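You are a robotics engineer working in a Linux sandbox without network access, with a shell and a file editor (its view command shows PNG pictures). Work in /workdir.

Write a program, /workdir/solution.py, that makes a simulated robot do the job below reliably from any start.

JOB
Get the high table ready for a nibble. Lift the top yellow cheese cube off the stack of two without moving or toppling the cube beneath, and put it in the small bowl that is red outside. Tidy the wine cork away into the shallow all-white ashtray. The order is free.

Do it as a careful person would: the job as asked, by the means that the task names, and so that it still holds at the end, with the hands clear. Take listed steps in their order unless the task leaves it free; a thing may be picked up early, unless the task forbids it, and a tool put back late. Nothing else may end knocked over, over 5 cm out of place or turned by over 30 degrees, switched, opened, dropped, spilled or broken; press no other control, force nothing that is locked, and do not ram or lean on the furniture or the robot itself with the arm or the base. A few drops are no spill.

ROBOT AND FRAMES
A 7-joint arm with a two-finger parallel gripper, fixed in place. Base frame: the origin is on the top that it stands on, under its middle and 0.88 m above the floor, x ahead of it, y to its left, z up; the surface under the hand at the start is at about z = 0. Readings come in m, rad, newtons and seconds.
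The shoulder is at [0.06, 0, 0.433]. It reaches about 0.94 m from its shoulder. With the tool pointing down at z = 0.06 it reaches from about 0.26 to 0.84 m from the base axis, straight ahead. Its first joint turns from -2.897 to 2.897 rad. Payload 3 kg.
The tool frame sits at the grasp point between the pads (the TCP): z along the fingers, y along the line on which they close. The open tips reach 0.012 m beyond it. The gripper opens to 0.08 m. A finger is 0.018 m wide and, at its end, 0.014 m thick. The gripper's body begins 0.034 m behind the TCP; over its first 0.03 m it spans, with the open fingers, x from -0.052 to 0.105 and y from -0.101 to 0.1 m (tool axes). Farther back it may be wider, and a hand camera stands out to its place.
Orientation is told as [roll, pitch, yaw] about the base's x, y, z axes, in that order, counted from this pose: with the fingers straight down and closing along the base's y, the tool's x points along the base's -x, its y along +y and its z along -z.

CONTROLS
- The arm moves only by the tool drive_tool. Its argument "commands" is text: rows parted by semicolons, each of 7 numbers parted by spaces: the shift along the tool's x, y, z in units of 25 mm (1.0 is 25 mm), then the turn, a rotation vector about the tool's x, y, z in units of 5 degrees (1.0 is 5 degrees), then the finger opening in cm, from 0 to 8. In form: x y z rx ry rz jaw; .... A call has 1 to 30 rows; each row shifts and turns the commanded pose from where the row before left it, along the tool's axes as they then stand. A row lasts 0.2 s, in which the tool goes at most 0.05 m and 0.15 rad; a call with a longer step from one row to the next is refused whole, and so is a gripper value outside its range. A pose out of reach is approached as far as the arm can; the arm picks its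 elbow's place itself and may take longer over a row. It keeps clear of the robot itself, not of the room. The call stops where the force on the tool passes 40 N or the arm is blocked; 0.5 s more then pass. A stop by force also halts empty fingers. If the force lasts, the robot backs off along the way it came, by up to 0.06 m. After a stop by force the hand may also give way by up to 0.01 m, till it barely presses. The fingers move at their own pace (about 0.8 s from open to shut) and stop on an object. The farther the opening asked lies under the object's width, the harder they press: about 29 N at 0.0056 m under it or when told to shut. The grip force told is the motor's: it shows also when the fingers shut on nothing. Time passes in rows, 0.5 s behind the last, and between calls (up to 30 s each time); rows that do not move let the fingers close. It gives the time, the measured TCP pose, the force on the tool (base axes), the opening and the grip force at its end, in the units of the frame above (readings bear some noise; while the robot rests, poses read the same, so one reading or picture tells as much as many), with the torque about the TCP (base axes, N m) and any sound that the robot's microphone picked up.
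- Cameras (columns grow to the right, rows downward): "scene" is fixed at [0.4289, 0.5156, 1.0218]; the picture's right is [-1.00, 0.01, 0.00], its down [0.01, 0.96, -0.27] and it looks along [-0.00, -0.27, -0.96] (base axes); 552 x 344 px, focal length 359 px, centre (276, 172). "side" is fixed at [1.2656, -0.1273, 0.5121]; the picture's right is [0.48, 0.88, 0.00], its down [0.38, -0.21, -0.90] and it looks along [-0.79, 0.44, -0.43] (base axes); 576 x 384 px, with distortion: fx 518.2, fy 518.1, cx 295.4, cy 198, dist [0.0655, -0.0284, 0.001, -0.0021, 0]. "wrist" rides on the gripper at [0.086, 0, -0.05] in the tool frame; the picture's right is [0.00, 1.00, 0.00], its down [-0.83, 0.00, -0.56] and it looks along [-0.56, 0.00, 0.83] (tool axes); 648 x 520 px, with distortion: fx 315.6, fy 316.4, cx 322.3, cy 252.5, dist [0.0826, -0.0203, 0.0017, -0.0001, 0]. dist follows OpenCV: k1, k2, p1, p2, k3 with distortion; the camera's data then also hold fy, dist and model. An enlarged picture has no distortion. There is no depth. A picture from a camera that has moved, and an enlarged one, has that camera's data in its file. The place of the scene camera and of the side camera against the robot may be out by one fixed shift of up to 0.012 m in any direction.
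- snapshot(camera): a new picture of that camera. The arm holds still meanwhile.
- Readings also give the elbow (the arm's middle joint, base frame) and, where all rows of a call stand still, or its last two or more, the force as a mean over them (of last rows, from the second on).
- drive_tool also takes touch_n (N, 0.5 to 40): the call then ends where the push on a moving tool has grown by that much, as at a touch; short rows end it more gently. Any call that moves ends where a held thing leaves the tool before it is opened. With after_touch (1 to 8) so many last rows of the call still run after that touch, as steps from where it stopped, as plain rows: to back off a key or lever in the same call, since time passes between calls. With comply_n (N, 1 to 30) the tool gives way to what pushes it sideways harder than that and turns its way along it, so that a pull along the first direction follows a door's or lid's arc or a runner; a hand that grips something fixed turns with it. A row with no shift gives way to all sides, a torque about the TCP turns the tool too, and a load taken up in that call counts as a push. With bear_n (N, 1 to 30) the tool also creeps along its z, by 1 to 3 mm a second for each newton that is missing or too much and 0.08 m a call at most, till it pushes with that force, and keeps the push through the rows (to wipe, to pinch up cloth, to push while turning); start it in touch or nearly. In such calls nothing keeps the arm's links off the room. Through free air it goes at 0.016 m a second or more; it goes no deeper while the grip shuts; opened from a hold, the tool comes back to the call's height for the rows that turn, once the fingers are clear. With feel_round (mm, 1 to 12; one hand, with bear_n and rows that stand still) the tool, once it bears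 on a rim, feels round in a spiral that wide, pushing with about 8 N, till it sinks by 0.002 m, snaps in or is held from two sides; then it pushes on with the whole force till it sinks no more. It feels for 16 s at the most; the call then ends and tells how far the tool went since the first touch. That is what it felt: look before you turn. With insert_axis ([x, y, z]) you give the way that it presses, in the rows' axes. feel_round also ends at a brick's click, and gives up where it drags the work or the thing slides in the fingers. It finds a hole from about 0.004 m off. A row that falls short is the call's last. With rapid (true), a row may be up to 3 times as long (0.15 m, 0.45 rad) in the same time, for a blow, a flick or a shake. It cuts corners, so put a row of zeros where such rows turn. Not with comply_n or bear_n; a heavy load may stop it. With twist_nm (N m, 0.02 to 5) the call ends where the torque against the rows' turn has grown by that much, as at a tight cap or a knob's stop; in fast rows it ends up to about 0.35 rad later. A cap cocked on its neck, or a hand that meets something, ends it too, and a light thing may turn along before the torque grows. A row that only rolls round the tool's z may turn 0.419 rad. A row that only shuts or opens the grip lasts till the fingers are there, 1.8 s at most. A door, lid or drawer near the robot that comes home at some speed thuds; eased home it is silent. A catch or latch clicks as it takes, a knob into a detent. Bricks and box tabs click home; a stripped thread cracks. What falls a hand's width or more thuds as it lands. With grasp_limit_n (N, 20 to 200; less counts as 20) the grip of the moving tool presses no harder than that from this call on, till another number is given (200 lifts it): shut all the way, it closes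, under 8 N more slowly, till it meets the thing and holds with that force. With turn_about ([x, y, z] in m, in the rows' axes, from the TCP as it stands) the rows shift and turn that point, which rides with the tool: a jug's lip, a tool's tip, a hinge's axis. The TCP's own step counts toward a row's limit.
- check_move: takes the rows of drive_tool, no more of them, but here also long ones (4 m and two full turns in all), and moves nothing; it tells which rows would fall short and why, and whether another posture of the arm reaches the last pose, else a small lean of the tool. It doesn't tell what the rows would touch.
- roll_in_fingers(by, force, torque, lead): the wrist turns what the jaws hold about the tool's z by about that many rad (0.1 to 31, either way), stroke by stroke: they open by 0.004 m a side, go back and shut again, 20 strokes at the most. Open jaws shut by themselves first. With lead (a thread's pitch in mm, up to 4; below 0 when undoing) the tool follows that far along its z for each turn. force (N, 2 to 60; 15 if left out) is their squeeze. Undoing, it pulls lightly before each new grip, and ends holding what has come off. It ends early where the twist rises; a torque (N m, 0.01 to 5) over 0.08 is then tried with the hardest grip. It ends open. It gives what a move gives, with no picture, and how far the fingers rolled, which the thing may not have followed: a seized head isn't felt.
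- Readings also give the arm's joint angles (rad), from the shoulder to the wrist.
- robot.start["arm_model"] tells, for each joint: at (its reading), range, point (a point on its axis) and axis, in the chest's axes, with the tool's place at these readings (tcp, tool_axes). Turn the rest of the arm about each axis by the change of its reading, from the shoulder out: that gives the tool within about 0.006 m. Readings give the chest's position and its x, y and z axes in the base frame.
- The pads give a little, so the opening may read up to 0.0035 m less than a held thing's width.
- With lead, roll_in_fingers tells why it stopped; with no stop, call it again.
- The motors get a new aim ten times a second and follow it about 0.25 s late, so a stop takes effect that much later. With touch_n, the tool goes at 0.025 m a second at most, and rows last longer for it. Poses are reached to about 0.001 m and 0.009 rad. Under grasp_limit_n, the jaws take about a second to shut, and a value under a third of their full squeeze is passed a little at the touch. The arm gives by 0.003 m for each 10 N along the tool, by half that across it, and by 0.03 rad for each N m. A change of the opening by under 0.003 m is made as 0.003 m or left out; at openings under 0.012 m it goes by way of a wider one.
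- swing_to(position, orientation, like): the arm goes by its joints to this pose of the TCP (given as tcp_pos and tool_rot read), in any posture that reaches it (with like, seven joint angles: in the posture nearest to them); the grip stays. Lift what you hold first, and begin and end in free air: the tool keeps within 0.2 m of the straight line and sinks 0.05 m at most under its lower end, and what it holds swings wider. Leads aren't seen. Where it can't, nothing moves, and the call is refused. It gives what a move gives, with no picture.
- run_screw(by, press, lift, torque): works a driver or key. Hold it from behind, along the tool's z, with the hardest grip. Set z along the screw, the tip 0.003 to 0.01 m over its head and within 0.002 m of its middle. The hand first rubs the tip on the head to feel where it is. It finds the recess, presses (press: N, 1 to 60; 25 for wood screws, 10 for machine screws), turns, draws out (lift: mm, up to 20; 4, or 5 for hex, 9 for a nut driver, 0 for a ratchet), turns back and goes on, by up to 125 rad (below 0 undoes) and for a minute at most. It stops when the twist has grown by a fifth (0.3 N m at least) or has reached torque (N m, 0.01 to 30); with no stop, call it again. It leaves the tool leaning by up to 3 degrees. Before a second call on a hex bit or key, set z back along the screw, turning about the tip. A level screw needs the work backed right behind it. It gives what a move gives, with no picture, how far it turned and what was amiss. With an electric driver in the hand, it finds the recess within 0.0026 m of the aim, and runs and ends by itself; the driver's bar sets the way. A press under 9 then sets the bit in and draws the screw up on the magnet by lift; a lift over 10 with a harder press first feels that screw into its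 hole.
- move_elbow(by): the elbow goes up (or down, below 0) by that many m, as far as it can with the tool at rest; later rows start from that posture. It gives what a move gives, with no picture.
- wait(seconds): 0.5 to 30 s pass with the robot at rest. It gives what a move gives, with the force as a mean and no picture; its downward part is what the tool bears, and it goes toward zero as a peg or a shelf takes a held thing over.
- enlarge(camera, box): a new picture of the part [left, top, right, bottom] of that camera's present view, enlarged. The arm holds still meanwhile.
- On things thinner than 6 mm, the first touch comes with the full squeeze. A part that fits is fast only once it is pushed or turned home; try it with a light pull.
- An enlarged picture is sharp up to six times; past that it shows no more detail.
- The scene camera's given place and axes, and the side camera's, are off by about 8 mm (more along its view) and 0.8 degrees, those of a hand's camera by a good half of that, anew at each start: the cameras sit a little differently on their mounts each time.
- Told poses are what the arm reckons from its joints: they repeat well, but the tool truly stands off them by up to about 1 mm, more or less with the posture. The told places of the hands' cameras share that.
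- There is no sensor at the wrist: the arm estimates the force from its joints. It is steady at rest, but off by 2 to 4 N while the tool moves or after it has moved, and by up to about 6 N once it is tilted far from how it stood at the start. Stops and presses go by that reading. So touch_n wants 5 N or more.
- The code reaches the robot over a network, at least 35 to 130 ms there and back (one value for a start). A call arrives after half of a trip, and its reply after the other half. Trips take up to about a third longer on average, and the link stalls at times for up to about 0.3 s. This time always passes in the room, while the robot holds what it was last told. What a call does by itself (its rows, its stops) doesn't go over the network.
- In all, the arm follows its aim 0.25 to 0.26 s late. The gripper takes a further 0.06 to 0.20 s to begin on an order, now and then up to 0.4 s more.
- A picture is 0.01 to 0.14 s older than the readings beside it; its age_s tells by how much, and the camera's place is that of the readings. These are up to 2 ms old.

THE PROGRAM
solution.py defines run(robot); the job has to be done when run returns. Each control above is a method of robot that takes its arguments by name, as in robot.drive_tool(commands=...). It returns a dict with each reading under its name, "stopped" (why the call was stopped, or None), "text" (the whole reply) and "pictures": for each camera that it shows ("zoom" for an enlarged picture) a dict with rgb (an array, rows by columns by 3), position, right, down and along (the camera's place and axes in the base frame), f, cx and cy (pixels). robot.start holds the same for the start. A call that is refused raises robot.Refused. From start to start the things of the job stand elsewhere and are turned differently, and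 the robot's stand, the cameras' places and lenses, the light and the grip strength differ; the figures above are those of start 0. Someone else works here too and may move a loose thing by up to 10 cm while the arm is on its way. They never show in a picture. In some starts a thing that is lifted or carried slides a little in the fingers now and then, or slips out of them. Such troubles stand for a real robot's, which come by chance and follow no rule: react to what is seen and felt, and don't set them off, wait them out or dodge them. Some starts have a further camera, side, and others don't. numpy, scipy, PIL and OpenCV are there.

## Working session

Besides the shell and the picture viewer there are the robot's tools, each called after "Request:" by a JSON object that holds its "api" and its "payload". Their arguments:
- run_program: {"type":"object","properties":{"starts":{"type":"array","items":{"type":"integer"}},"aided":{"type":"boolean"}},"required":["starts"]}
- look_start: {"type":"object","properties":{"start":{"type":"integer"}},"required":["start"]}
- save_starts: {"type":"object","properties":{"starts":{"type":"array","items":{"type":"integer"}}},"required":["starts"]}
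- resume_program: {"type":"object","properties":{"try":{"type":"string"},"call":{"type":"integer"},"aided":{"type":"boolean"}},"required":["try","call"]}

Start 0 reads:
clock: 0.0
tcp_pos: [0.382, 0.2541, 0.2606]
tool_rot: [0.0, 0.0, 0.0]
ft_force: [0.0, 0.0, 0.0]
wrist_torque: [0.0, 0.0, 0.0]
opening: 0.08
finger_force: 0.0
joint angles: [0.609, -0.089, 0.061, 2.691, 0.01, 0.539, 0.661]
elbow: [0.101, 0.0352, 0.755]
chest position: [0.0, -0.0002, 0.4329]
chest axes: [[1.0, 0.0, 0.0], [0.0, 1.0, 0.0], [0.0, 0.0, 1.0]]
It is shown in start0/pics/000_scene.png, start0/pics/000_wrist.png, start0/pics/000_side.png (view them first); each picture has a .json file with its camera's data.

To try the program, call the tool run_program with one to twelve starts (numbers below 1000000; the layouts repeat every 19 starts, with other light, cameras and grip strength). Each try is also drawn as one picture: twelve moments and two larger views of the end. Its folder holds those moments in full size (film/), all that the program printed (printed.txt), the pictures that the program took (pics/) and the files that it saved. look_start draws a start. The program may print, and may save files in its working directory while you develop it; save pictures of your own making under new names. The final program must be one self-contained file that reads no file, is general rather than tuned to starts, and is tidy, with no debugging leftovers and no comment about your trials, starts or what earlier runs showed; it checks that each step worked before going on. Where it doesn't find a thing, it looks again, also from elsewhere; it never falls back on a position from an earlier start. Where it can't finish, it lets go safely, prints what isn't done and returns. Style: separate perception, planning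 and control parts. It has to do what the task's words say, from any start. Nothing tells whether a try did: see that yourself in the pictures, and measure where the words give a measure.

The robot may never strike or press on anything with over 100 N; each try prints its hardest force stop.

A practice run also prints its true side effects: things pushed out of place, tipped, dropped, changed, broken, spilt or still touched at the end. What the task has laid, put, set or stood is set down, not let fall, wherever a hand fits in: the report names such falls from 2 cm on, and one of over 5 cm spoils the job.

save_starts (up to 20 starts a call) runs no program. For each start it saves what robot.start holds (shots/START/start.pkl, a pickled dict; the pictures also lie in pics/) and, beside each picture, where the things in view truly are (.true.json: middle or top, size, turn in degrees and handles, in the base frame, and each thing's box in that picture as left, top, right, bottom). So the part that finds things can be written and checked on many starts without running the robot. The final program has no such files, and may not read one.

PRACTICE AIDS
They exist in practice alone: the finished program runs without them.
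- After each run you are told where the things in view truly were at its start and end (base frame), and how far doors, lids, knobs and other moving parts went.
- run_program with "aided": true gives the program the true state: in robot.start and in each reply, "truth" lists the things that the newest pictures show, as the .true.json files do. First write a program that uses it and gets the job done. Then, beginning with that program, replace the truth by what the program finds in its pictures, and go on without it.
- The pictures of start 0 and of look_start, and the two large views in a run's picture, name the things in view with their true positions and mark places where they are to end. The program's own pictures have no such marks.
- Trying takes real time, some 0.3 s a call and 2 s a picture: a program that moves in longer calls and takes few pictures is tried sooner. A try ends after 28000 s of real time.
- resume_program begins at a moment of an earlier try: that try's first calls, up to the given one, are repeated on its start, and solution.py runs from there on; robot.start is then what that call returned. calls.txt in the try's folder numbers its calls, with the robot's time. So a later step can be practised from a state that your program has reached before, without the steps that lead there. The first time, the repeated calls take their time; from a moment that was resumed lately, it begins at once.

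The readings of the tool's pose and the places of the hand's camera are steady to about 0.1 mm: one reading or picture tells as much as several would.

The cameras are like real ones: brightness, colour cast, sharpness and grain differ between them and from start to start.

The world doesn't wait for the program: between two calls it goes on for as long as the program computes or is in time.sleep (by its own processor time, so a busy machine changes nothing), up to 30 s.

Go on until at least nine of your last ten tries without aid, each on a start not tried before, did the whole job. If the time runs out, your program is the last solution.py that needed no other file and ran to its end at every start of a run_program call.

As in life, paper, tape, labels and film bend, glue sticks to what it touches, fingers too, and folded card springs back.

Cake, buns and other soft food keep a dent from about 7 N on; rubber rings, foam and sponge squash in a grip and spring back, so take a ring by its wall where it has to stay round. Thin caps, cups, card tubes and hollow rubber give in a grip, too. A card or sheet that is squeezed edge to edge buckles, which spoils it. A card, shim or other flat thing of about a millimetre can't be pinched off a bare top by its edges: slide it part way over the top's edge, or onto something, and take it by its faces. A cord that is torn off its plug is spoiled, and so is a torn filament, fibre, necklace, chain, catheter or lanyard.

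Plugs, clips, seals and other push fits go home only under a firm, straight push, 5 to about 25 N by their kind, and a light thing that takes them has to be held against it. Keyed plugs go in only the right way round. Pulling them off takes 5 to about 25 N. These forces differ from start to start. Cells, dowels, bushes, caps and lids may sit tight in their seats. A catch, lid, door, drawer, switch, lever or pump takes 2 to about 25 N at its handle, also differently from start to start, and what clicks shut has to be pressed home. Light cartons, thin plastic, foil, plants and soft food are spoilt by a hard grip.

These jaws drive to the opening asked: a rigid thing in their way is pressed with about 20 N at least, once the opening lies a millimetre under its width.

```bash
cd /workdir; ls -R . | head -50; cat start0/pics/*.json; nproc; python3 -V; pip list 2>/dev/null
```

```text
.:
pics
start0

./pics:

./start0:
pics

./start0/pics:
000_scene.json
000_scene.png
000_side.json
000_side.png
000_wrist.json
000_wrist.png
{"position": [0.4289, 0.5156, 1.0218], "right": [-0.9999, 0.012, 0.0], "down": [0.0116, 0.9626, -0.2707], "along": [-0.0033, -0.2707, -0.9627], "f": 358.6, "cx": 276.0, "cy": 172.0, "age_s": 0.109}{"position": [1.2656, -0.1273, 0.5121], "right": [0.4831, 0.8756, 0.0], "down": [0.3764, -0.2077, -0.9029], "along": [-0.7905, 0.4362, -0.4299], "f": 518.2, "cx": 295.4, "cy": 198.0, "fy": 518.1, "dist": [0.0655, -0.0284, 0.001, -0.0021, 0], "model": "radial", "age_s": 0.072}{"position": [0.2947, 0.2548, 0.3116], "right": [-0.0005, 1.0, -0.0006], "down": [0.8277, 0.0008, 0.5612], "along": [0.5612, -0.0003, -0.8277], "f": 315.6, "cx": 322.3, "cy": 252.5, "fy": 316.4, "dist": [0.0826, -0.0203, 0.0017, -0.0001, 0], "model": "radial", "age_s": 0.024}2
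Python 3.13.15
```

View /workdir/start0/pics/000_scene.png

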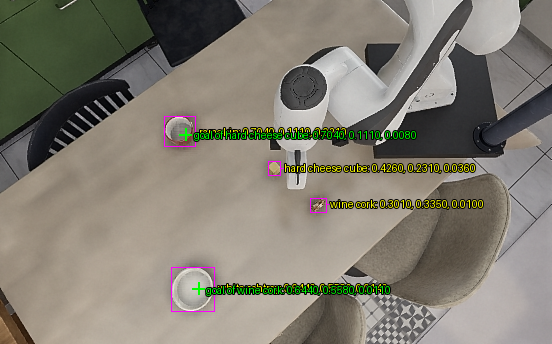

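View /workdir/start0/pics/000_wrist.png

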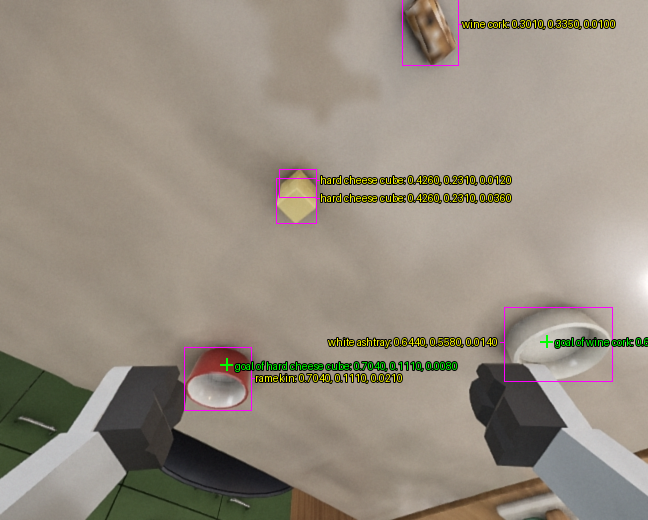

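View /workdir/start0/pics/000_side.png

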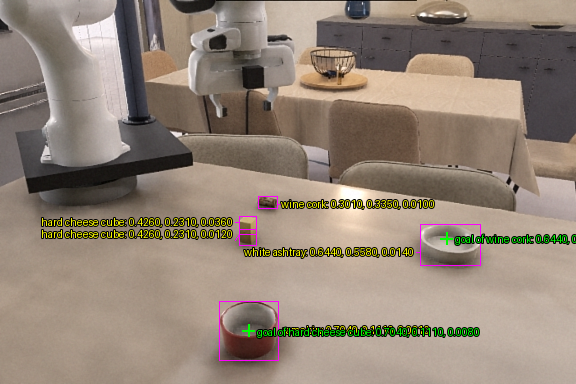

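Request:
{"api": "save_starts", "payload": {"starts": [0,1,2,3,4,5,6,7,8,9,10,11,12,13,14,15,16,17,18,19]}}

```text
shots/0: start.pkl, pics/000_scene.true.json, pics/000_wrist.true.json, pics/000_side.true.json
shots/1: start.pkl, pics/000_scene.true.json, pics/000_wrist.true.json, pics/000_side.true.json
shots/2: start.pkl, pics/000_scene.true.json, pics/000_wrist.true.json, pics/000_side.true.json
shots/3: start.pkl, pics/000_scene.true.json, pics/000_wrist.true.json, pics/000_side.true.json
shots/4: start.pkl, pics/000_scene.true.json, pics/000_wrist.true.json, pics/000_side.true.json
shots/5: start.pkl, pics/000_scene.true.json, pics/000_wrist.true.json, pics/000_side.true.json
shots/6: start.pkl, pics/000_scene.true.json, pics/000_wrist.true.json, pics/000_side.true.json
shots/7: start.pkl, pics/000_scene.true.json, pics/000_wrist.true.json, pics/000_side.true.json
shots/8: start.pkl, pics/000_scene.true.json, pics/000_wrist.true.json, pics/000_side.true.json
shots/9: start.pkl, pics/000_scene.true.json, pics/000_wrist.true.json, pics/000_side.true.json
shots/10: start.pkl, pics/000_scene.true.json, pics/000_wrist.true.json, pics/000_side.true.json
shots/11: start.pkl, pics/000_scene.true.json, pics/000_wrist.true.json, pics/000_side.true.json
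shots/12: start.pkl, pics/000_scene.true.json, pics/000_wrist.true.json, pics/000_side.true.json
shots/13: start.pkl, pics/000_scene.true.json, pics/000_wrist.true.json, pics/000_side.true.json
shots/14: start.pkl, pics/000_scene.true.json, pics/000_wrist.true.json, pics/000_side.true.json
shots/15: start.pkl, pics/000_scene.true.json, pics/000_wrist.true.json, pics/000_side.true.json
shots/16: start.pkl, pics/000_scene.true.json, pics/000_wrist.true.json, pics/000_side.true.json
shots/17: start.pkl, pics/000_scene.true.json, pics/000_wrist.true.json, pics/000_side.true.json
shots/18: start.pkl, pics/000_scene.true.json, pics/000_wrist.true.json, pics/000_side.true.json
shots/19: start.pkl, pics/000_scene.true.json, pics/000_wrist.true.json, pics/000_side.true.json
```

```bash
cd /workdir; ls -R shots/0; cat shots/0/pics/000_scene.true.json; echo; python3 -c "
import pickle
d=pickle.load(open('shots/0/start.pkl','rb'))
for k,v in d.items():
    if k!='pictures': print(k,v)
for k,v in d['pictures'].items(): print(k,{a:(b if a!='rgb' else b.shape) for a,b in v.items()})
import cv2,scipy,numpy; print(cv2.__version__,scipy.__version__,numpy.__version__)
"
```

```text
shots/0:
pics
start.pkl

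shots/0/pics:
000_scene.json
000_scene.png
000_scene.true.json
000_side.json
000_side.png
000_side.true.json
000_wrist.json
000_wrist.png
000_wrist.true.json
{"time_s": 0.0, "things": [{"name": "hard cheese cube", "centre": [0.426, 0.231, 0.036], "size": [0.026, 0.026, 0.024], "yaw": 130.0, "tilt": 0, "foot_top_z": [0.024, 0.048], "box": [268, 161, 280, 175]}, {"name": "ramekin", "centre": [0.704, 0.111, 0.021], "size": [0.084, 0.08, 0.042], "yaw": -72.0, "tilt": 0, "foot_top_z": [0.0, 0.042], "box": [164, 116, 195, 146]}, {"name": "wine cork", "centre": [0.301, 0.335, 0.01], "size": [0.021, 0.021, 0.042], "yaw": 130.0, "tilt": 90, "foot_top_z": [-0.002, 0.022], "box": [310, 198, 326, 212]}, {"name": "white ashtray", "centre": [0.644, 0.558, 0.014], "size": [0.11, 0.106, 0.029], "yaw": -72.0, "tilt": 0, "foot_top_z": [0.0, 0.029], "box": [171, 267, 214, 311]}, {"name": "hard cheese cube", "centre": [0.426, 0.231, 0.012], "size": [0.026, 0.026, 0.024], "yaw": 130.0, "tilt": 0, "foot_top_z": [0.0, 0.024]}]}
stopped None
text clock: 0.0
tcp_pos: [0.382, 0.2541, 0.2606]
tool_rot: [0.0, 0.0, 0.0]
ft_force: [0.0, 0.0, 0.0]
wrist_torque: [0.0, 0.0, 0.0]
opening: 0.08
finger_force: 0.0
joint angles: [0.609, -0.089, 0.061, 2.691, 0.01, 0.539, 0.661]
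elbow: [0.101, 0.0352, 0.755]
chest position: [0.0, -0.0002, 0.4329]
chest axes: [[1.0, 0.0, 0.0], [0.0, 1.0, 0.0], [0.0, 0.0, 1.0]]
clock 0.0
tcp_pos [0.382, 0.2541, 0.2606]
tool_rot [0.0, 0.0, 0.0]
ft_force [0.0, 0.0, 0.0]
wrist_torque [0.0, 0.0, 0.0]
opening 0.08
finger_force 0.0
joint angles [0.609, -0.089, 0.061, 2.691, 0.01, 0.539, 0.661]
elbow [0.101, 0.0352, 0.755]
chest position [0.0, -0.0002, 0.4329]
chest axes [[1.0, 0.0, 0.0], [0.0, 1.0, 0.0], [0.0, 0.0, 1.0]]
arm_model {'at': [0.60929, -0.08884, 0.06074, 2.69112, 0.0103, 0.54, 0.66096], 'range': [[-2.86234, 2.86234], [-1.72788, 1.72788], [-2.86234, 2.86234], [0.10472, 3.03687], [-2.86234, 2.86234], [-0.57596, 3.12414], [-3.64774, 2.07694]], 'point': [[0.06, 0.0, 0.0], [0.06, 0.0, 0.0], [0.037, -0.016, 0.3148], [0.1014, 0.035, 0.3221], [0.3124, 0.2001, 0.0349], [0.3124, 0.2001, 0.0349], [0.3819, 0.2541, -0.0721]], 'axis': [[0.0, 0.0, 1.0], [-0.5723, 0.8201, 0.0], [-0.0728, -0.0508, 0.9961], [-0.6207, 0.784, -0.0054], [0.4054, 0.3151, -0.8581], [-0.6138, 0.7895, -0.0001], [-0.0005, -0.0005, -1.0]], 'slides': [False, False, False, False, False, False, False], 'tcp': [0.3818, 0.254, -0.1721], 'tool_axes': [[-1.0, 0.0001, 0.0005], [0.0001, 1.0, -0.0005], [-0.0005, -0.0005, -1.0]]}
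scene {'position': array([0.4289, 0.5156, 1.0218]), 'right': array([-0.9999,  0.012 ,  0.    ]), 'down': array([ 0.0116,  0.9626, -0.2707]), 'along': array([-0.0033, -0.2707, -0.9627]), 'f': 358.6, 'cx': 276.0, 'cy': 172.0, 'age_s': 0.109, 'rgb': (344, 552, 3)}
wrist {'position': array([0.2947, 0.2548, 0.3116]), 'right': array([-5.e-04,  1.e+00, -6.e-04]), 'down': array([8.277e-01, 8.000e-04, 5.612e-01]), 'along': array([ 5.612e-01, -3.000e-04, -8.277e-01]), 'f': 315.6, 'cx': 322.3, 'cy': 252.5, 'fy': 316.4, 'dist': array([ 0.0826, -0.0203,  0.0017, -0.0001,  0.    ]), 'model': 'radial', 'age_s': 0.024, 'rgb': (520, 648, 3)}
side {'position': array([ 1.2656, -0.1273,  0.5121]), 'right': array([0.4831, 0.8756, 0.    ]), 'down': array([ 0.3764, -0.2077, -0.9029]), 'along': array([-0.7905,  0.4362, -0.4299]), 'f': 518.2, 'cx': 295.4, 'cy': 198.0, 'fy': 518.1, 'dist': array([ 0.0655, -0.0284,  0.001 , -0.0021,  0.    ]), 'model': 'radial', 'age_s': 0.072, 'rgb': (384, 576, 3)}
4.12.0 1.16.1 2.3.5
```

```bash
cd /workdir; cat > tab.py <<'E'
import pickle,json,glob,sys,numpy as np
for s in map(int,sys.argv[1:]):
    d=pickle.load(open(f'shots/{s}/start.pkl','rb'))
    print(s,'tcp',d['tcp_pos'],d['tool_rot'],{k:(np.round(v['position'],2).tolist(),v['rgb'].shape[:2],round(v['f'])) for k,v in d['pictures'].items()})
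    seen=set()
    for f in sorted(glob.glob(f'shots/{s}/pics/*.true.json')):
        t=json.load(open(f))
        for o in (t if isinstance(t,list) else t.get('things',t)):
            o=dict(o); o.pop('box',None)
            k=json.dumps(o)
            if k not in seen: seen.add(k); print('    ',f.split('_')[-1][:5],k)
E
python3 tab.py $(seq 0 19) | cut -c1-260
```

```text
0 tcp [0.382, 0.2541, 0.2606] [0.0, 0.0, 0.0] {'scene': ([0.43, 0.52, 1.02], (344, 552), 359), 'wrist': ([0.29, 0.25, 0.31], (520, 648), 316), 'side': ([1.27, -0.13, 0.51], (384, 576), 518)}
     scene {"name": "hard cheese cube", "centre": [0.426, 0.231, 0.036], "size": [0.026, 0.026, 0.024], "yaw": 130.0, "tilt": 0, "foot_top_z": [0.024, 0.048]}
     scene {"name": "ramekin", "centre": [0.704, 0.111, 0.021], "size": [0.084, 0.08, 0.042], "yaw": -72.0, "tilt": 0, "foot_top_z": [0.0, 0.042]}
     scene {"name": "wine cork", "centre": [0.301, 0.335, 0.01], "size": [0.021, 0.021, 0.042], "yaw": 130.0, "tilt": 90, "foot_top_z": [-0.002, 0.022]}
     scene {"name": "white ashtray", "centre": [0.644, 0.558, 0.014], "size": [0.11, 0.106, 0.029], "yaw": -72.0, "tilt": 0, "foot_top_z": [0.0, 0.029]}
     scene {"name": "hard cheese cube", "centre": [0.426, 0.231, 0.012], "size": [0.026, 0.026, 0.024], "yaw": 130.0, "tilt": 0, "foot_top_z": [0.0, 0.024]}
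1 tcp [0.4225, -0.2396, 0.3588] [0.0, -0.003, -0.002] {'scene': ([0.63, 0.33, 1.36], (344, 552), 473), 'wrist': ([0.34, -0.24, 0.41], (520, 648), 316), 'side': ([1.03, 0.67, 0.38], (384, 576), 494)}
     scene {"name": "hard cheese cube", "centre": [0.409, -0.161, 0.036], "size": [0.026, 0.026, 0.024], "yaw": 87.0, "tilt": 0, "foot_top_z": [0.024, 0.048]}
     scene {"name": "ramekin", "centre": [0.849, -0.155, 0.021], "size": [0.084, 0.08, 0.042], "yaw": -61.0, "tilt": 0, "foot_top_z": [0.0, 0.042]}
     scene {"name": "wine cork", "centre": [0.388, 0.0, 0.01], "size": [0.021, 0.021, 0.042], "yaw": 87.0, "tilt": 90, "foot_top_z": [-0.002, 0.022]}
     scene {"name": "white ashtray", "centre": [0.408, 0.135, 0.014], "size": [0.11, 0.106, 0.029], "yaw": -162.0, "tilt": 0, "foot_top_z": [0.0, 0.029]}
     scene {"name": "hard cheese cube", "centre": [0.409, -0.161, 0.012], "size": [0.026, 0.026, 0.024], "yaw": 87.0, "tilt": 0, "foot_top_z": [0.0, 0.024]}
2 tcp [0.2472, 0.4763, 0.3603] [-0.002, 0.002, -0.002] {'scene': ([0.69, 0.11, 1.01], (344, 552), 345), 'wrist': ([0.16, 0.48, 0.41], (520, 648), 316), 'side': ([-0.03, 0.97, 0.39], (384, 576), 518)}
     scene {"name": "hard cheese cube", "centre": [0.448, 0.203, 0.036], "size": [0.026, 0.026, 0.024], "yaw": 130.0, "tilt": 0, "foot_top_z": [0.024, 0.048]}
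     scene {"name": "ramekin", "centre": [0.799, 0.263, 0.021], "size": [0.084, 0.08, 0.042], "yaw": -96.0, "tilt": 0, "foot_top_z": [0.0, 0.042]}
     scene {"name": "wine cork", "centre": [0.323, 0.306, 0.01], "size": [0.021, 0.021, 0.042], "yaw": 130.0, "tilt": 90, "foot_top_z": [-0.002, 0.022]}
     scene {"name": "white ashtray", "centre": [0.62, 0.544, 0.014], "size": [0.11, 0.106, 0.029], "yaw": 33.0, "tilt": 0, "foot_top_z": [0.0, 0.029]}
     scene {"name": "hard cheese cube", "centre": [0.448, 0.203, 0.012], "size": [0.026, 0.026, 0.024], "yaw": 130.0, "tilt": 0, "foot_top_z": [0.0, 0.024]}
3 tcp [0.2672, 0.2956, 0.3583] [0.0, 0.0, -0.002] {'scene': ([0.38, 0.5, 0.94], (344, 552), 365), 'wrist': ([0.18, 0.3, 0.41], (520, 648), 316), 'side': ([-0.2, 0.73, 0.43], (384, 576), 518)}
     scene {"name": "hard cheese cube", "centre": [0.406, 0.264, 0.036], "size": [0.026, 0.026, 0.024], "yaw": 132.0, "tilt": 0, "foot_top_z": [0.024, 0.048]}
     scene {"name": "ramekin", "centre": [0.617, 0.284, 0.021], "size": [0.084, 0.08, 0.042], "yaw": -35.0, "tilt": 0, "foot_top_z": [0.0, 0.042]}
     scene {"name": "wine cork", "centre": [0.277, 0.363, 0.01], "size": [0.021, 0.021, 0.042], "yaw": 132.0, "tilt": 90, "foot_top_z": [-0.002, 0.022]}
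     scene {"name": "white ashtray", "centre": [0.488, 0.569, 0.014], "size": [0.11, 0.106, 0.029], "yaw": 34.0, "tilt": 0, "foot_top_z": [0.0, 0.029]}
     scene {"name": "hard cheese cube", "centre": [0.406, 0.264, 0.012], "size": [0.026, 0.026, 0.024], "yaw": 132.0, "tilt": 0, "foot_top_z": [0.0, 0.024]}
4 tcp [-0.0377, 0.5364, 0.3598] [0.0, 0.0, 0.0] {'scene': ([-0.05, 0.55, 0.98], (344, 552), 473), 'wrist': ([-0.13, 0.54, 0.41], (520, 648), 316), 'side': ([0.82, -0.13, 0.38], (384, 576), 473)}
     scene {"name": "hard cheese cube", "centre": [0.379, 0.27, 0.036], "size": [0.026, 0.026, 0.024], "yaw": 135.0, "tilt": 0, "foot_top_z": [0.024, 0.048]}
     scene {"name": "ramekin", "centre": [0.377, 0.512, 0.021], "size": [0.084, 0.08, 0.042], "yaw": -48.0, "tilt": 0, "foot_top_z": [0.0, 0.042]}
     scene {"name": "wine cork", "centre": [0.246, 0.364, 0.01], "size": [0.021, 0.021, 0.042], "yaw": 135.0, "tilt": 90, "foot_top_z": [-0.002, 0.022]}
     scene {"name": "white ashtray", "centre": [0.522, 0.569, 0.014], "size": [0.11, 0.106, 0.029], "yaw": -166.0, "tilt": 0, "foot_top_z": [0.0, 0.029]}
     scene {"name": "hard cheese cube", "centre": [0.379, 0.27, 0.012], "size": [0.026, 0.026, 0.024], "yaw": 135.0, "tilt": 0, "foot_top_z": [0.0, 0.024]}
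5 tcp [0.4589, 0.1468, 0.271] [0.0, 0.0, 0.0] {'scene': ([0.39, 0.4, 1.02], (344, 552), 473), 'wrist': ([0.37, 0.15, 0.32], (520, 648), 316), 'side': ([1.33, 0.91, 0.58], (384, 576), 518)}
     scene {"name": "hard cheese cube", "centre": [0.407, 0.238, 0.036], "size": [0.026, 0.026, 0.024], "yaw": 132.0, "tilt": 0, "foot_top_z": [0.024, 0.048]}
     scene {"name": "ramekin", "centre": [0.714, 0.346, 0.021], "size": [0.084, 0.08, 0.042], "yaw": 43.0, "tilt": 0, "foot_top_z": [0.0, 0.042]}
     scene {"name": "wine cork", "centre": [0.278, 0.337, 0.01], "size": [0.021, 0.021, 0.042], "yaw": 132.0, "tilt": 90, "foot_top_z": [-0.002, 0.022]}
     scene {"name": "white ashtray", "centre": [0.348, 0.433, 0.014], "size": [0.11, 0.106, 0.029], "yaw": 80.0, "tilt": 0, "foot_top_z": [0.0, 0.029]}
     scene {"name": "hard cheese cube", "centre": [0.407, 0.238, 0.012], "size": [0.026, 0.026, 0.024], "yaw": 132.0, "tilt": 0, "foot_top_z": [0.0, 0.024]}
6 tcp [0.2656, 0.3393, 0.3055] [0.0, -0.002, 0.005] {'scene': ([0.59, 0.6, 0.96], (344, 552), 329), 'wrist': ([0.18, 0.34, 0.36], (520, 648), 316), 'side': ([1.11, -0.6, 0.5], (384, 576), 518)}
     scene {"name": "hard cheese cube", "centre": [0.397, 0.235, 0.036], "size": [0.026, 0.026, 0.024], "yaw": 128.0, "tilt": 0, "foot_top_z": [0.024, 0.048]}
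     scene {"name": "ramekin", "centre": [0.547, 0.199, 0.021], "size": [0.084, 0.08, 0.042], "yaw": 35.0, "tilt": 0, "foot_top_z": [0.0, 0.042]}
     scene {"name": "wine cork", "centre": [0.275, 0.343, 0.01], "size": [0.021, 0.021, 0.042], "yaw": 128.0, "tilt": 90, "foot_top_z": [-0.002, 0.022]}
     scene {"name": "white ashtray", "centre": [0.584, 0.607, 0.014], "size": [0.11, 0.106, 0.029], "yaw": -154.0, "tilt": 0, "foot_top_z": [0.0, 0.029]}
     scene {"name": "hard cheese cube", "centre": [0.397, 0.235, 0.012], "size": [0.026, 0.026, 0.024], "yaw": 128.0, "tilt": 0, "foot_top_z": [0.0, 0.024]}
7 tcp [0.4032, 0.2971, 0.2761] [0.0, 0.0, 0.0] {'scene': ([0.2, 0.52, 0.93], (344, 552), 473), 'wrist': ([0.32, 0.3, 0.33], (520, 648), 316), 'side': ([0.42, 1.09, 0.46], (384, 576), 511)}
     scene {"name": "hard cheese cube", "centre": [0.426, 0.271, 0.036], "size": [0.026, 0.026, 0.024], "yaw": 133.0, "tilt": 0, "foot_top_z": [0.024, 0.048]}
     scene {"name": "ramekin", "centre": [0.537, 0.389, 0.021], "size": [0.084, 0.08, 0.042], "yaw": 97.0, "tilt": 0, "foot_top_z": [0.0, 0.042]}
     scene {"name": "wine cork", "centre": [0.295, 0.368, 0.01], "size": [0.021, 0.021, 0.042], "yaw": 133.0, "tilt": 90, "foot_top_z": [-0.002, 0.022]}
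     scene {"name": "white ashtray", "centre": [0.516, 0.591, 0.014], "size": [0.11, 0.106, 0.029], "yaw": -41.0, "tilt": 0, "foot_top_z": [0.0, 0.029]}
     scene {"name": "hard cheese cube", "centre": [0.426, 0.271, 0.012], "size": [0.026, 0.026, 0.024], "yaw": 133.0, "tilt": 0, "foot_top_z": [0.0, 0.024]}
8 tcp [0.1277, 0.4664, 0.2724] [0.0, 0.0, 0.002] {'scene': ([0.2, 0.2, 1.02], (344, 552), 346), 'wrist': ([0.04, 0.47, 0.32], (520, 648), 316), 'side': ([0.44, -0.44, 0.51], (384, 576), 518)}
     scene {"name": "hard cheese cube", "centre": [0.343, 0.246, 0.036], "size": [0.026, 0.026, 0.024], "yaw": 138.0, "tilt": 0, "foot_top_z": [0.024, 0.048]}
     scene {"name": "ramekin", "centre": [0.599, 0.418, 0.021], "size": [0.084, 0.08, 0.042], "yaw": 102.0, "tilt": 0, "foot_top_z": [0.0, 0.042]}
     scene {"name": "wine cork", "centre": [0.204, 0.33, 0.01], "size": [0.021, 0.021, 0.042], "yaw": 138.0, "tilt": 90, "foot_top_z": [-0.002, 0.022]}
     scene {"name": "white ashtray", "centre": [0.354, 0.6, 0.014], "size": [0.11, 0.106, 0.029], "yaw": -166.0, "tilt": 0, "foot_top_z": [0.0, 0.029]}
     scene {"name": "hard cheese cube", "centre": [0.343, 0.246, 0.012], "size": [0.026, 0.026, 0.024], "yaw": 138.0, "tilt": 0, "foot_top_z": [0.0, 0.024]}
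9 tcp [0.3821, 0.2571, 0.2734] [0.0, 0.0, 0.0] {'scene': ([0.5, 0.38, 1.39], (344, 552), 426), 'wrist': ([0.29, 0.26, 0.32], (520, 648), 316), 'side': ([0.29, 1.22, 0.4], (384, 576), 518)}
     scene {"name": "hard cheese cube", "centre": [0.408, 0.278, 0.036], "size": [0.026, 0.026, 0.024], "yaw": 138.0, "tilt": 0, "foot_top_z": [0.024, 0.048]}
     scene {"name": "ramekin", "centre": [0.682, 0.549, 0.021], "size": [0.084, 0.08, 0.042], "yaw": 112.0, "tilt": 0, "foot_top_z": [0.0, 0.042]}
     scene {"name": "wine cork", "centre": [0.27, 0.363, 0.01], "size": [0.021, 0.021, 0.042], "yaw": 138.0, "tilt": 90, "foot_top_z": [-0.002, 0.022]}
     scene {"name": "white ashtray", "centre": [0.465, 0.63, 0.014], "size": [0.11, 0.106, 0.029], "yaw": -31.0, "tilt": 0, "foot_top_z": [0.0, 0.029]}
     scene {"name": "hard cheese cube", "centre": [0.408, 0.278, 0.012], "size": [0.026, 0.026, 0.024], "yaw": 138.0, "tilt": 0, "foot_top_z": [0.0, 0.024]}
10 tcp [0.3905, 0.3844, 0.263] [-0.002, 0.0, 0.0] {'scene': ([0.49, 0.14, 0.98], (344, 552), 418), 'wrist': ([0.3, 0.38, 0.31], (520, 648), 316), 'side': ([0.21, 0.97, 0.51], (384, 576), 482)}
     scene {"name": "hard cheese cube", "centre": [0.352, 0.256, 0.036], "size": [0.026, 0.026, 0.024], "yaw": 140.0, "tilt": 0, "foot_top_z": [0.024, 0.048]}
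     scene {"name": "ramekin", "centre": [0.589, 0.228, 0.021], "size": [0.084, 0.08, 0.042], "yaw": -170.0, "tilt": 0, "foot_top_z": [0.0, 0.042]}
     scene {"name": "wine cork", "centre": [0.211, 0.336, 0.01], "size": [0.021, 0.021, 0.042], "yaw": 140.0, "tilt": 90, "foot_top_z": [-0.002, 0.022]}
     scene {"name": "white ashtray", "centre": [0.412, 0.516, 0.014], "size": [0.11, 0.106, 0.029], "yaw": 42.0, "tilt": 0, "foot_top_z": [0.0, 0.029]}
     scene {"name": "hard cheese cube", "centre": [0.352, 0.256, 0.012], "size": [0.026, 0.026, 0.024], "yaw": 140.0, "tilt": 0, "foot_top_z": [0.0, 0.024]}
11 tcp [0.3812, 0.3033, 0.2632] [0.0, -0.002, 0.002] {'scene': ([0.54, 0.37, 0.95], (344, 552), 473), 'wrist': ([0.29, 0.3, 0.31], (520, 648), 316), 'side': ([0.51, -0.73, 0.41], (384, 576), 518)}
     scene {"name": "hard cheese cube", "centre": [0.506, -0.081, 0.036], "size": [0.026, 0.026, 0.024], "yaw": 95.0, "tilt": 0, "foot_top_z": [0.024, 0.048]}
     scene {"name": "ramekin", "centre": [0.692, -0.119, 0.021], "size": [0.084, 0.08, 0.042], "yaw": 146.0, "tilt": 0, "foot_top_z": [0.0, 0.042]}
     scene {"name": "wine cork", "centre": [0.462, 0.076, 0.01], "size": [0.021, 0.021, 0.042], "yaw": 95.0, "tilt": 90, "foot_top_z": [-0.002, 0.022]}
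     scene {"name": "white ashtray", "centre": [0.68, 0.1, 0.014], "size": [0.11, 0.106, 0.029], "yaw": -85.0, "tilt": 0, "foot_top_z": [0.0, 0.029]}
     scene {"name": "hard cheese cube", "centre": [0.506, -0.081, 0.012], "size": [0.026, 0.026, 0.024], "yaw": 95.0, "tilt": 0, "foot_top_z": [0.0, 0.024]}
12 tcp [0.4809, 0.1227, 0.3122] [0.0, -0.002, 0.002] {'scene': ([0.47, 0.29, 1.02], (344, 552), 473), 'wrist': ([0.39, 0.12, 0.36], (520, 648), 316), 'side': ([0.25, 1.1, 0.43], (384, 576), 518)}
     scene {"name": "hard cheese cube", "centre": [0.365, 0.285, 0.036], "size": [0.026, 0.026, 0.024], "yaw": 137.0, "tilt": 0, "foot_top_z": [0.024, 0.048]}
     scene {"name": "ramekin", "centre": [0.697, 0.413, 0.021], "size": [0.084, 0.08, 0.042], "yaw": 67.0, "tilt": 0, "foot_top_z": [0.0, 0.042]}
     scene {"name": "wine cork", "centre": [0.229, 0.374, 0.01], "size": [0.021, 0.021, 0.042], "yaw": 137.0, "tilt": 90, "foot_top_z": [-0.002, 0.022]}
     scene {"name": "white ashtray", "centre": [0.488, 0.586, 0.014], "size": [0.11, 0.106, 0.029], "yaw": -177.0, "tilt": 0, "foot_top_z": [0.0, 0.029]}
     scene {"name": "hard cheese cube", "centre": [0.365, 0.285, 0.012], "size": [0.026, 0.026, 0.024], "yaw": 137.0, "tilt": 0, "foot_top_z": [0.0, 0.024]}
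13 tcp [0.2029, 0.4137, 0.3285] [0.0, 0.0, 0.0] {'scene': ([0.4, 0.07, 0.88], (344, 552), 473), 'wrist': ([0.12, 0.41, 0.38], (520, 648), 316), 'side': ([0.73, -0.19, 0.42], (384, 576), 518)}
     scene {"name": "hard cheese cube", "centre": [0.337, 0.272, 0.036], "size": [0.026, 0.026, 0.024], "yaw": 141.0, "tilt": 0, "foot_top_z": [0.024, 0.048]}
     scene {"name": "ramekin", "centre": [0.377, 0.368, 0.021], "size": [0.084, 0.08, 0.042], "yaw": -159.0, "tilt": 0, "foot_top_z": [0.0, 0.042]}
     scene {"name": "wine cork", "centre": [0.194, 0.349, 0.01], "size": [0.021, 0.021, 0.042], "yaw": 141.0, "tilt": 90, "foot_top_z": [-0.002, 0.022]}
     scene {"name": "white ashtray", "centre": [0.328, 0.533, 0.014], "size": [0.11, 0.106, 0.029], "yaw": -110.0, "tilt": 0, "foot_top_z": [0.0, 0.029]}
     scene {"name": "hard cheese cube", "centre": [0.337, 0.272, 0.012], "size": [0.026, 0.026, 0.024], "yaw": 141.0, "tilt": 0, "foot_top_z": [0.0, 0.024]}
14 tcp [0.4849, 0.012, 0.2552] [0.0, 0.002, 0.0] {'scene': ([0.33, 0.5, 1.0], (344, 552), 445), 'wrist': ([0.4, 0.01, 0.31], (520, 648), 316), 'side': ([0.16, 1.09, 0.42], (384, 576), 508)}
     scene {"name": "hard cheese cube", "centre": [0.406, 0.28, 0.036], "size": [0.026, 0.026, 0.024], "yaw": 139.0, "tilt": 0, "foot_top_z": [0.024, 0.048]}
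     scene {"name": "ramekin", "centre": [0.703, 0.49, 0.021], "size": [0.084, 0.08, 0.042], "yaw": 4.0, "tilt": 0, "foot_top_z": [0.0, 0.042]}
     scene {"name": "wine cork", "centre": [0.266, 0.363, 0.01], "size": [0.021, 0.021, 0.042], "yaw": 139.0, "tilt": 90, "foot_top_z": [-0.002, 0.022]}
     scene {"name": "white ashtray", "centre": [0.42, 0.574, 0.014], "size": [0.11, 0.106, 0.029], "yaw": 166.0, "tilt": 0, "foot_top_z": [0.0, 0.029]}
     scene {"name": "hard cheese cube", "centre": [0.406, 0.28, 0.012], "size": [0.026, 0.026, 0.024], "yaw": 139.0, "tilt": 0, "foot_top_z": [0.0, 0.024]}
15 tcp [0.0668, 0.3959, 0.2867] [-0.002, 0.002, -0.002] {'scene': ([0.36, 0.23, 1.09], (344, 552), 317), 'wrist': ([-0.02, 0.4, 0.34], (520, 648), 316), 'side': ([1.05, -0.27, 0.33], (384, 576), 518)}
     scene {"name": "hard cheese cube", "centre": [0.365, 0.254, 0.036], "size": [0.026, 0.026, 0.024], "yaw": 132.0, "tilt": 0, "foot_top_z": [0.024, 0.048]}
     scene {"name": "ramekin", "centre": [0.744, 0.3, 0.021], "size": [0.084, 0.08, 0.042], "yaw": 102.0, "tilt": 0, "foot_top_z": [0.0, 0.042]}
     scene {"name": "wine cork", "centre": [0.237, 0.354, 0.01], "size": [0.021, 0.021, 0.042], "yaw": 132.0, "tilt": 90, "foot_top_z": [-0.002, 0.022]}
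     scene {"name": "white ashtray", "centre": [0.317, 0.594, 0.014], "size": [0.11, 0.106, 0.029], "yaw": -29.0, "tilt": 0, "foot_top_z": [0.0, 0.029]}
     scene {"name": "hard cheese cube", "centre": [0.365, 0.254, 0.012], "size": [0.026, 0.026, 0.024], "yaw": 132.0, "tilt": 0, "foot_top_z": [0.0, 0.024]}
16 tcp [0.3754, 0.3073, 0.3118] [0.0, 0.0, -0.002] {'scene': ([0.11, 0.45, 0.93], (344, 552), 473), 'wrist': ([0.29, 0.31, 0.36], (520, 648), 316), 'side': ([0.07, 1.04, 0.3], (384, 576), 518)}
     scene {"name": "hard cheese cube", "centre": [0.365, 0.286, 0.036], "size": [0.026, 0.026, 0.024], "yaw": 141.0, "tilt": 0, "foot_top_z": [0.024, 0.048]}
     scene {"name": "ramekin", "centre": [0.567, 0.437, 0.021], "size": [0.084, 0.08, 0.042], "yaw": -43.0, "tilt": 0, "foot_top_z": [0.0, 0.042]}
     scene {"name": "wine cork", "centre": [0.222, 0.363, 0.01], "size": [0.021, 0.021, 0.042], "yaw": 141.0, "tilt": 90, "foot_top_z": [-0.002, 0.022]}
     scene {"name": "white ashtray", "centre": [0.343, 0.442, 0.014], "size": [0.11, 0.106, 0.029], "yaw": -109.0, "tilt": 0, "foot_top_z": [0.0, 0.029]}
     scene {"name": "hard cheese cube", "centre": [0.365, 0.286, 0.012], "size": [0.026, 0.026, 0.024], "yaw": 141.0, "tilt": 0, "foot_top_z": [0.0, 0.024]}
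17 tcp [0.1679, 0.4555, 0.2888] [0.002, 0.0, 0.0] {'scene': ([0.53, 0.08, 0.95], (344, 552), 393), 'wrist': ([0.08, 0.46, 0.34], (520, 648), 316), 'side': ([0.71, -0.39, 0.42], (384, 576), 518)}
     scene {"name": "hard cheese cube", "centre": [0.394, 0.232, 0.036], "size": [0.026, 0.026, 0.024], "yaw": 129.0, "tilt": 0, "foot_top_z": [0.024, 0.048]}
     scene {"name": "ramekin", "centre": [0.593, 0.259, 0.021], "size": [0.084, 0.08, 0.042], "yaw": 12.0, "tilt": 0, "foot_top_z": [0.0, 0.042]}
     scene {"name": "wine cork", "centre": [0.27, 0.337, 0.01], "size": [0.021, 0.021, 0.042], "yaw": 129.0, "tilt": 90, "foot_top_z": [-0.002, 0.022]}
     scene {"name": "white ashtray", "centre": [0.204, 0.444, 0.014], "size": [0.11, 0.106, 0.029], "yaw": 142.0, "tilt": 0, "foot_top_z": [0.0, 0.029]}
     scene {"name": "hard cheese cube", "centre": [0.394, 0.232, 0.012], "size": [0.026, 0.026, 0.024], "yaw": 129.0, "tilt": 0, "foot_top_z": [0.0, 0.024]}
18 tcp [0.2975, 0.3827, 0.2799] [0.0, 0.0, 0.0] {'scene': ([0.41, 0.21, 1.04], (344, 552), 337), 'wrist': ([0.21, 0.38, 0.33], (520, 648), 316), 'side': ([0.95, -0.33, 0.43], (384, 576), 518)}
     scene {"name": "hard cheese cube", "centre": [0.354, 0.225, 0.036], "size": [0.026, 0.026, 0.024], "yaw": 133.0, "tilt": 0, "foot_top_z": [0.024, 0.048]}
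     scene {"name": "ramekin", "centre": [0.719, 0.408, 0.021], "size": [0.084, 0.08, 0.042], "yaw": -70.0, "tilt": 0, "foot_top_z": [0.0, 0.042]}
     scene {"name": "wine cork", "centre": [0.224, 0.323, 0.01], "size": [0.021, 0.021, 0.042], "yaw": 133.0, "tilt": 90, "foot_top_z": [-0.002, 0.022]}
     scene {"name": "white ashtray", "centre": [0.341, 0.336, 0.014], "size": [0.11, 0.106, 0.029], "yaw": -46.0, "tilt": 0, "foot_top_z": [0.0, 0.029]}
     scene {"name": "hard cheese cube", "centre": [0.354, 0.225, 0.012], "size": [0.026, 0.026, 0.024], "yaw": 133.0, "tilt": 0, "foot_top_z": [0.0, 0.024]}
19 tcp [0.478, -0.0824, 0.2801] [0.0, 0.001, 0.0] {'scene': ([0.65, 0.21, 1.06], (344, 552), 358), 'wrist': ([0.39, -0.08, 0.33], (520, 648), 316), 'side': ([-0.01, 0.9, 0.41], (384, 576), 453)}
     scene {"name": "hard cheese cube", "centre": [0.426, 0.231, 0.036], "size": [0.026, 0.026, 0.024], "yaw": 130.0, "tilt": 0, "foot_top_z": [0.024, 0.048]}
     scene {"name": "ramekin", "centre": [0.704, 0.111, 0.021], "size": [0.084, 0.08, 0.042], "yaw": -72.0, "tilt": 0, "foot_top_z": [0.0, 0.042]}
     scene {"name": "wine cork", "centre": [0.301, 0.335, 0.01], "size": [0.021, 0.021, 0.042], "yaw": 130.0, "tilt": 90, "foot_top_z": [-0.002, 0.022]}
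     scene {"name": "white ashtray", "centre": [0.644, 0.558, 0.014], "size": [0.11, 0.106, 0.029], "yaw": -72.0, "tilt": 0, "foot_top_z": [0.0, 0.029]}
     scene {"name": "hard cheese cube", "centre": [0.426, 0.231, 0.012], "size": [0.026, 0.026, 0.024], "yaw": 130.0, "tilt": 0, "foot_top_z": [0.0, 0.024]}
```

```bash
cd /workdir; mkdir -p viz; cat > mont.py <<'E'
import pickle,sys,numpy as np,cv2
def mont(ims,cols,path):
    h=max(i.shape[0] for i in ims); w=max(i.shape[1] for i in ims)
    rows=(len(ims)+cols-1)//cols
    M=np.zeros((rows*h,cols*w,3),np.uint8)
    for k,i in enumerate(ims): M[k//cols*h:k//cols*h+i.shape[0],k%cols*w:k%cols*w+i.shape[1]]=i
    cv2.imwrite(path,M[...,::-1])
if __name__=='__main__':
    cam=sys.argv[1]; ims=[]
    for s in sys.argv[3:]:
        d=pickle.load(open(f'shots/{s}/start.pkl','rb'))
        if cam not in d['pictures']: continue
        im=d['pictures'][cam]['rgb'].copy(); cv2.putText(im,s,(5,20),0,.7,(255,0,255),2); ims.append(im)
    mont(ims,3,sys.argv[2])
E
python3 mont.py scene viz/a.png $(seq 0 11); python3 mont.py scene viz/b.png $(seq 12 19); python3 mont.py wrist viz/c.png $(seq 1 9); python3 mont.py wrist viz/d.png $(seq 10 18)
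```

```text
(no output)
```

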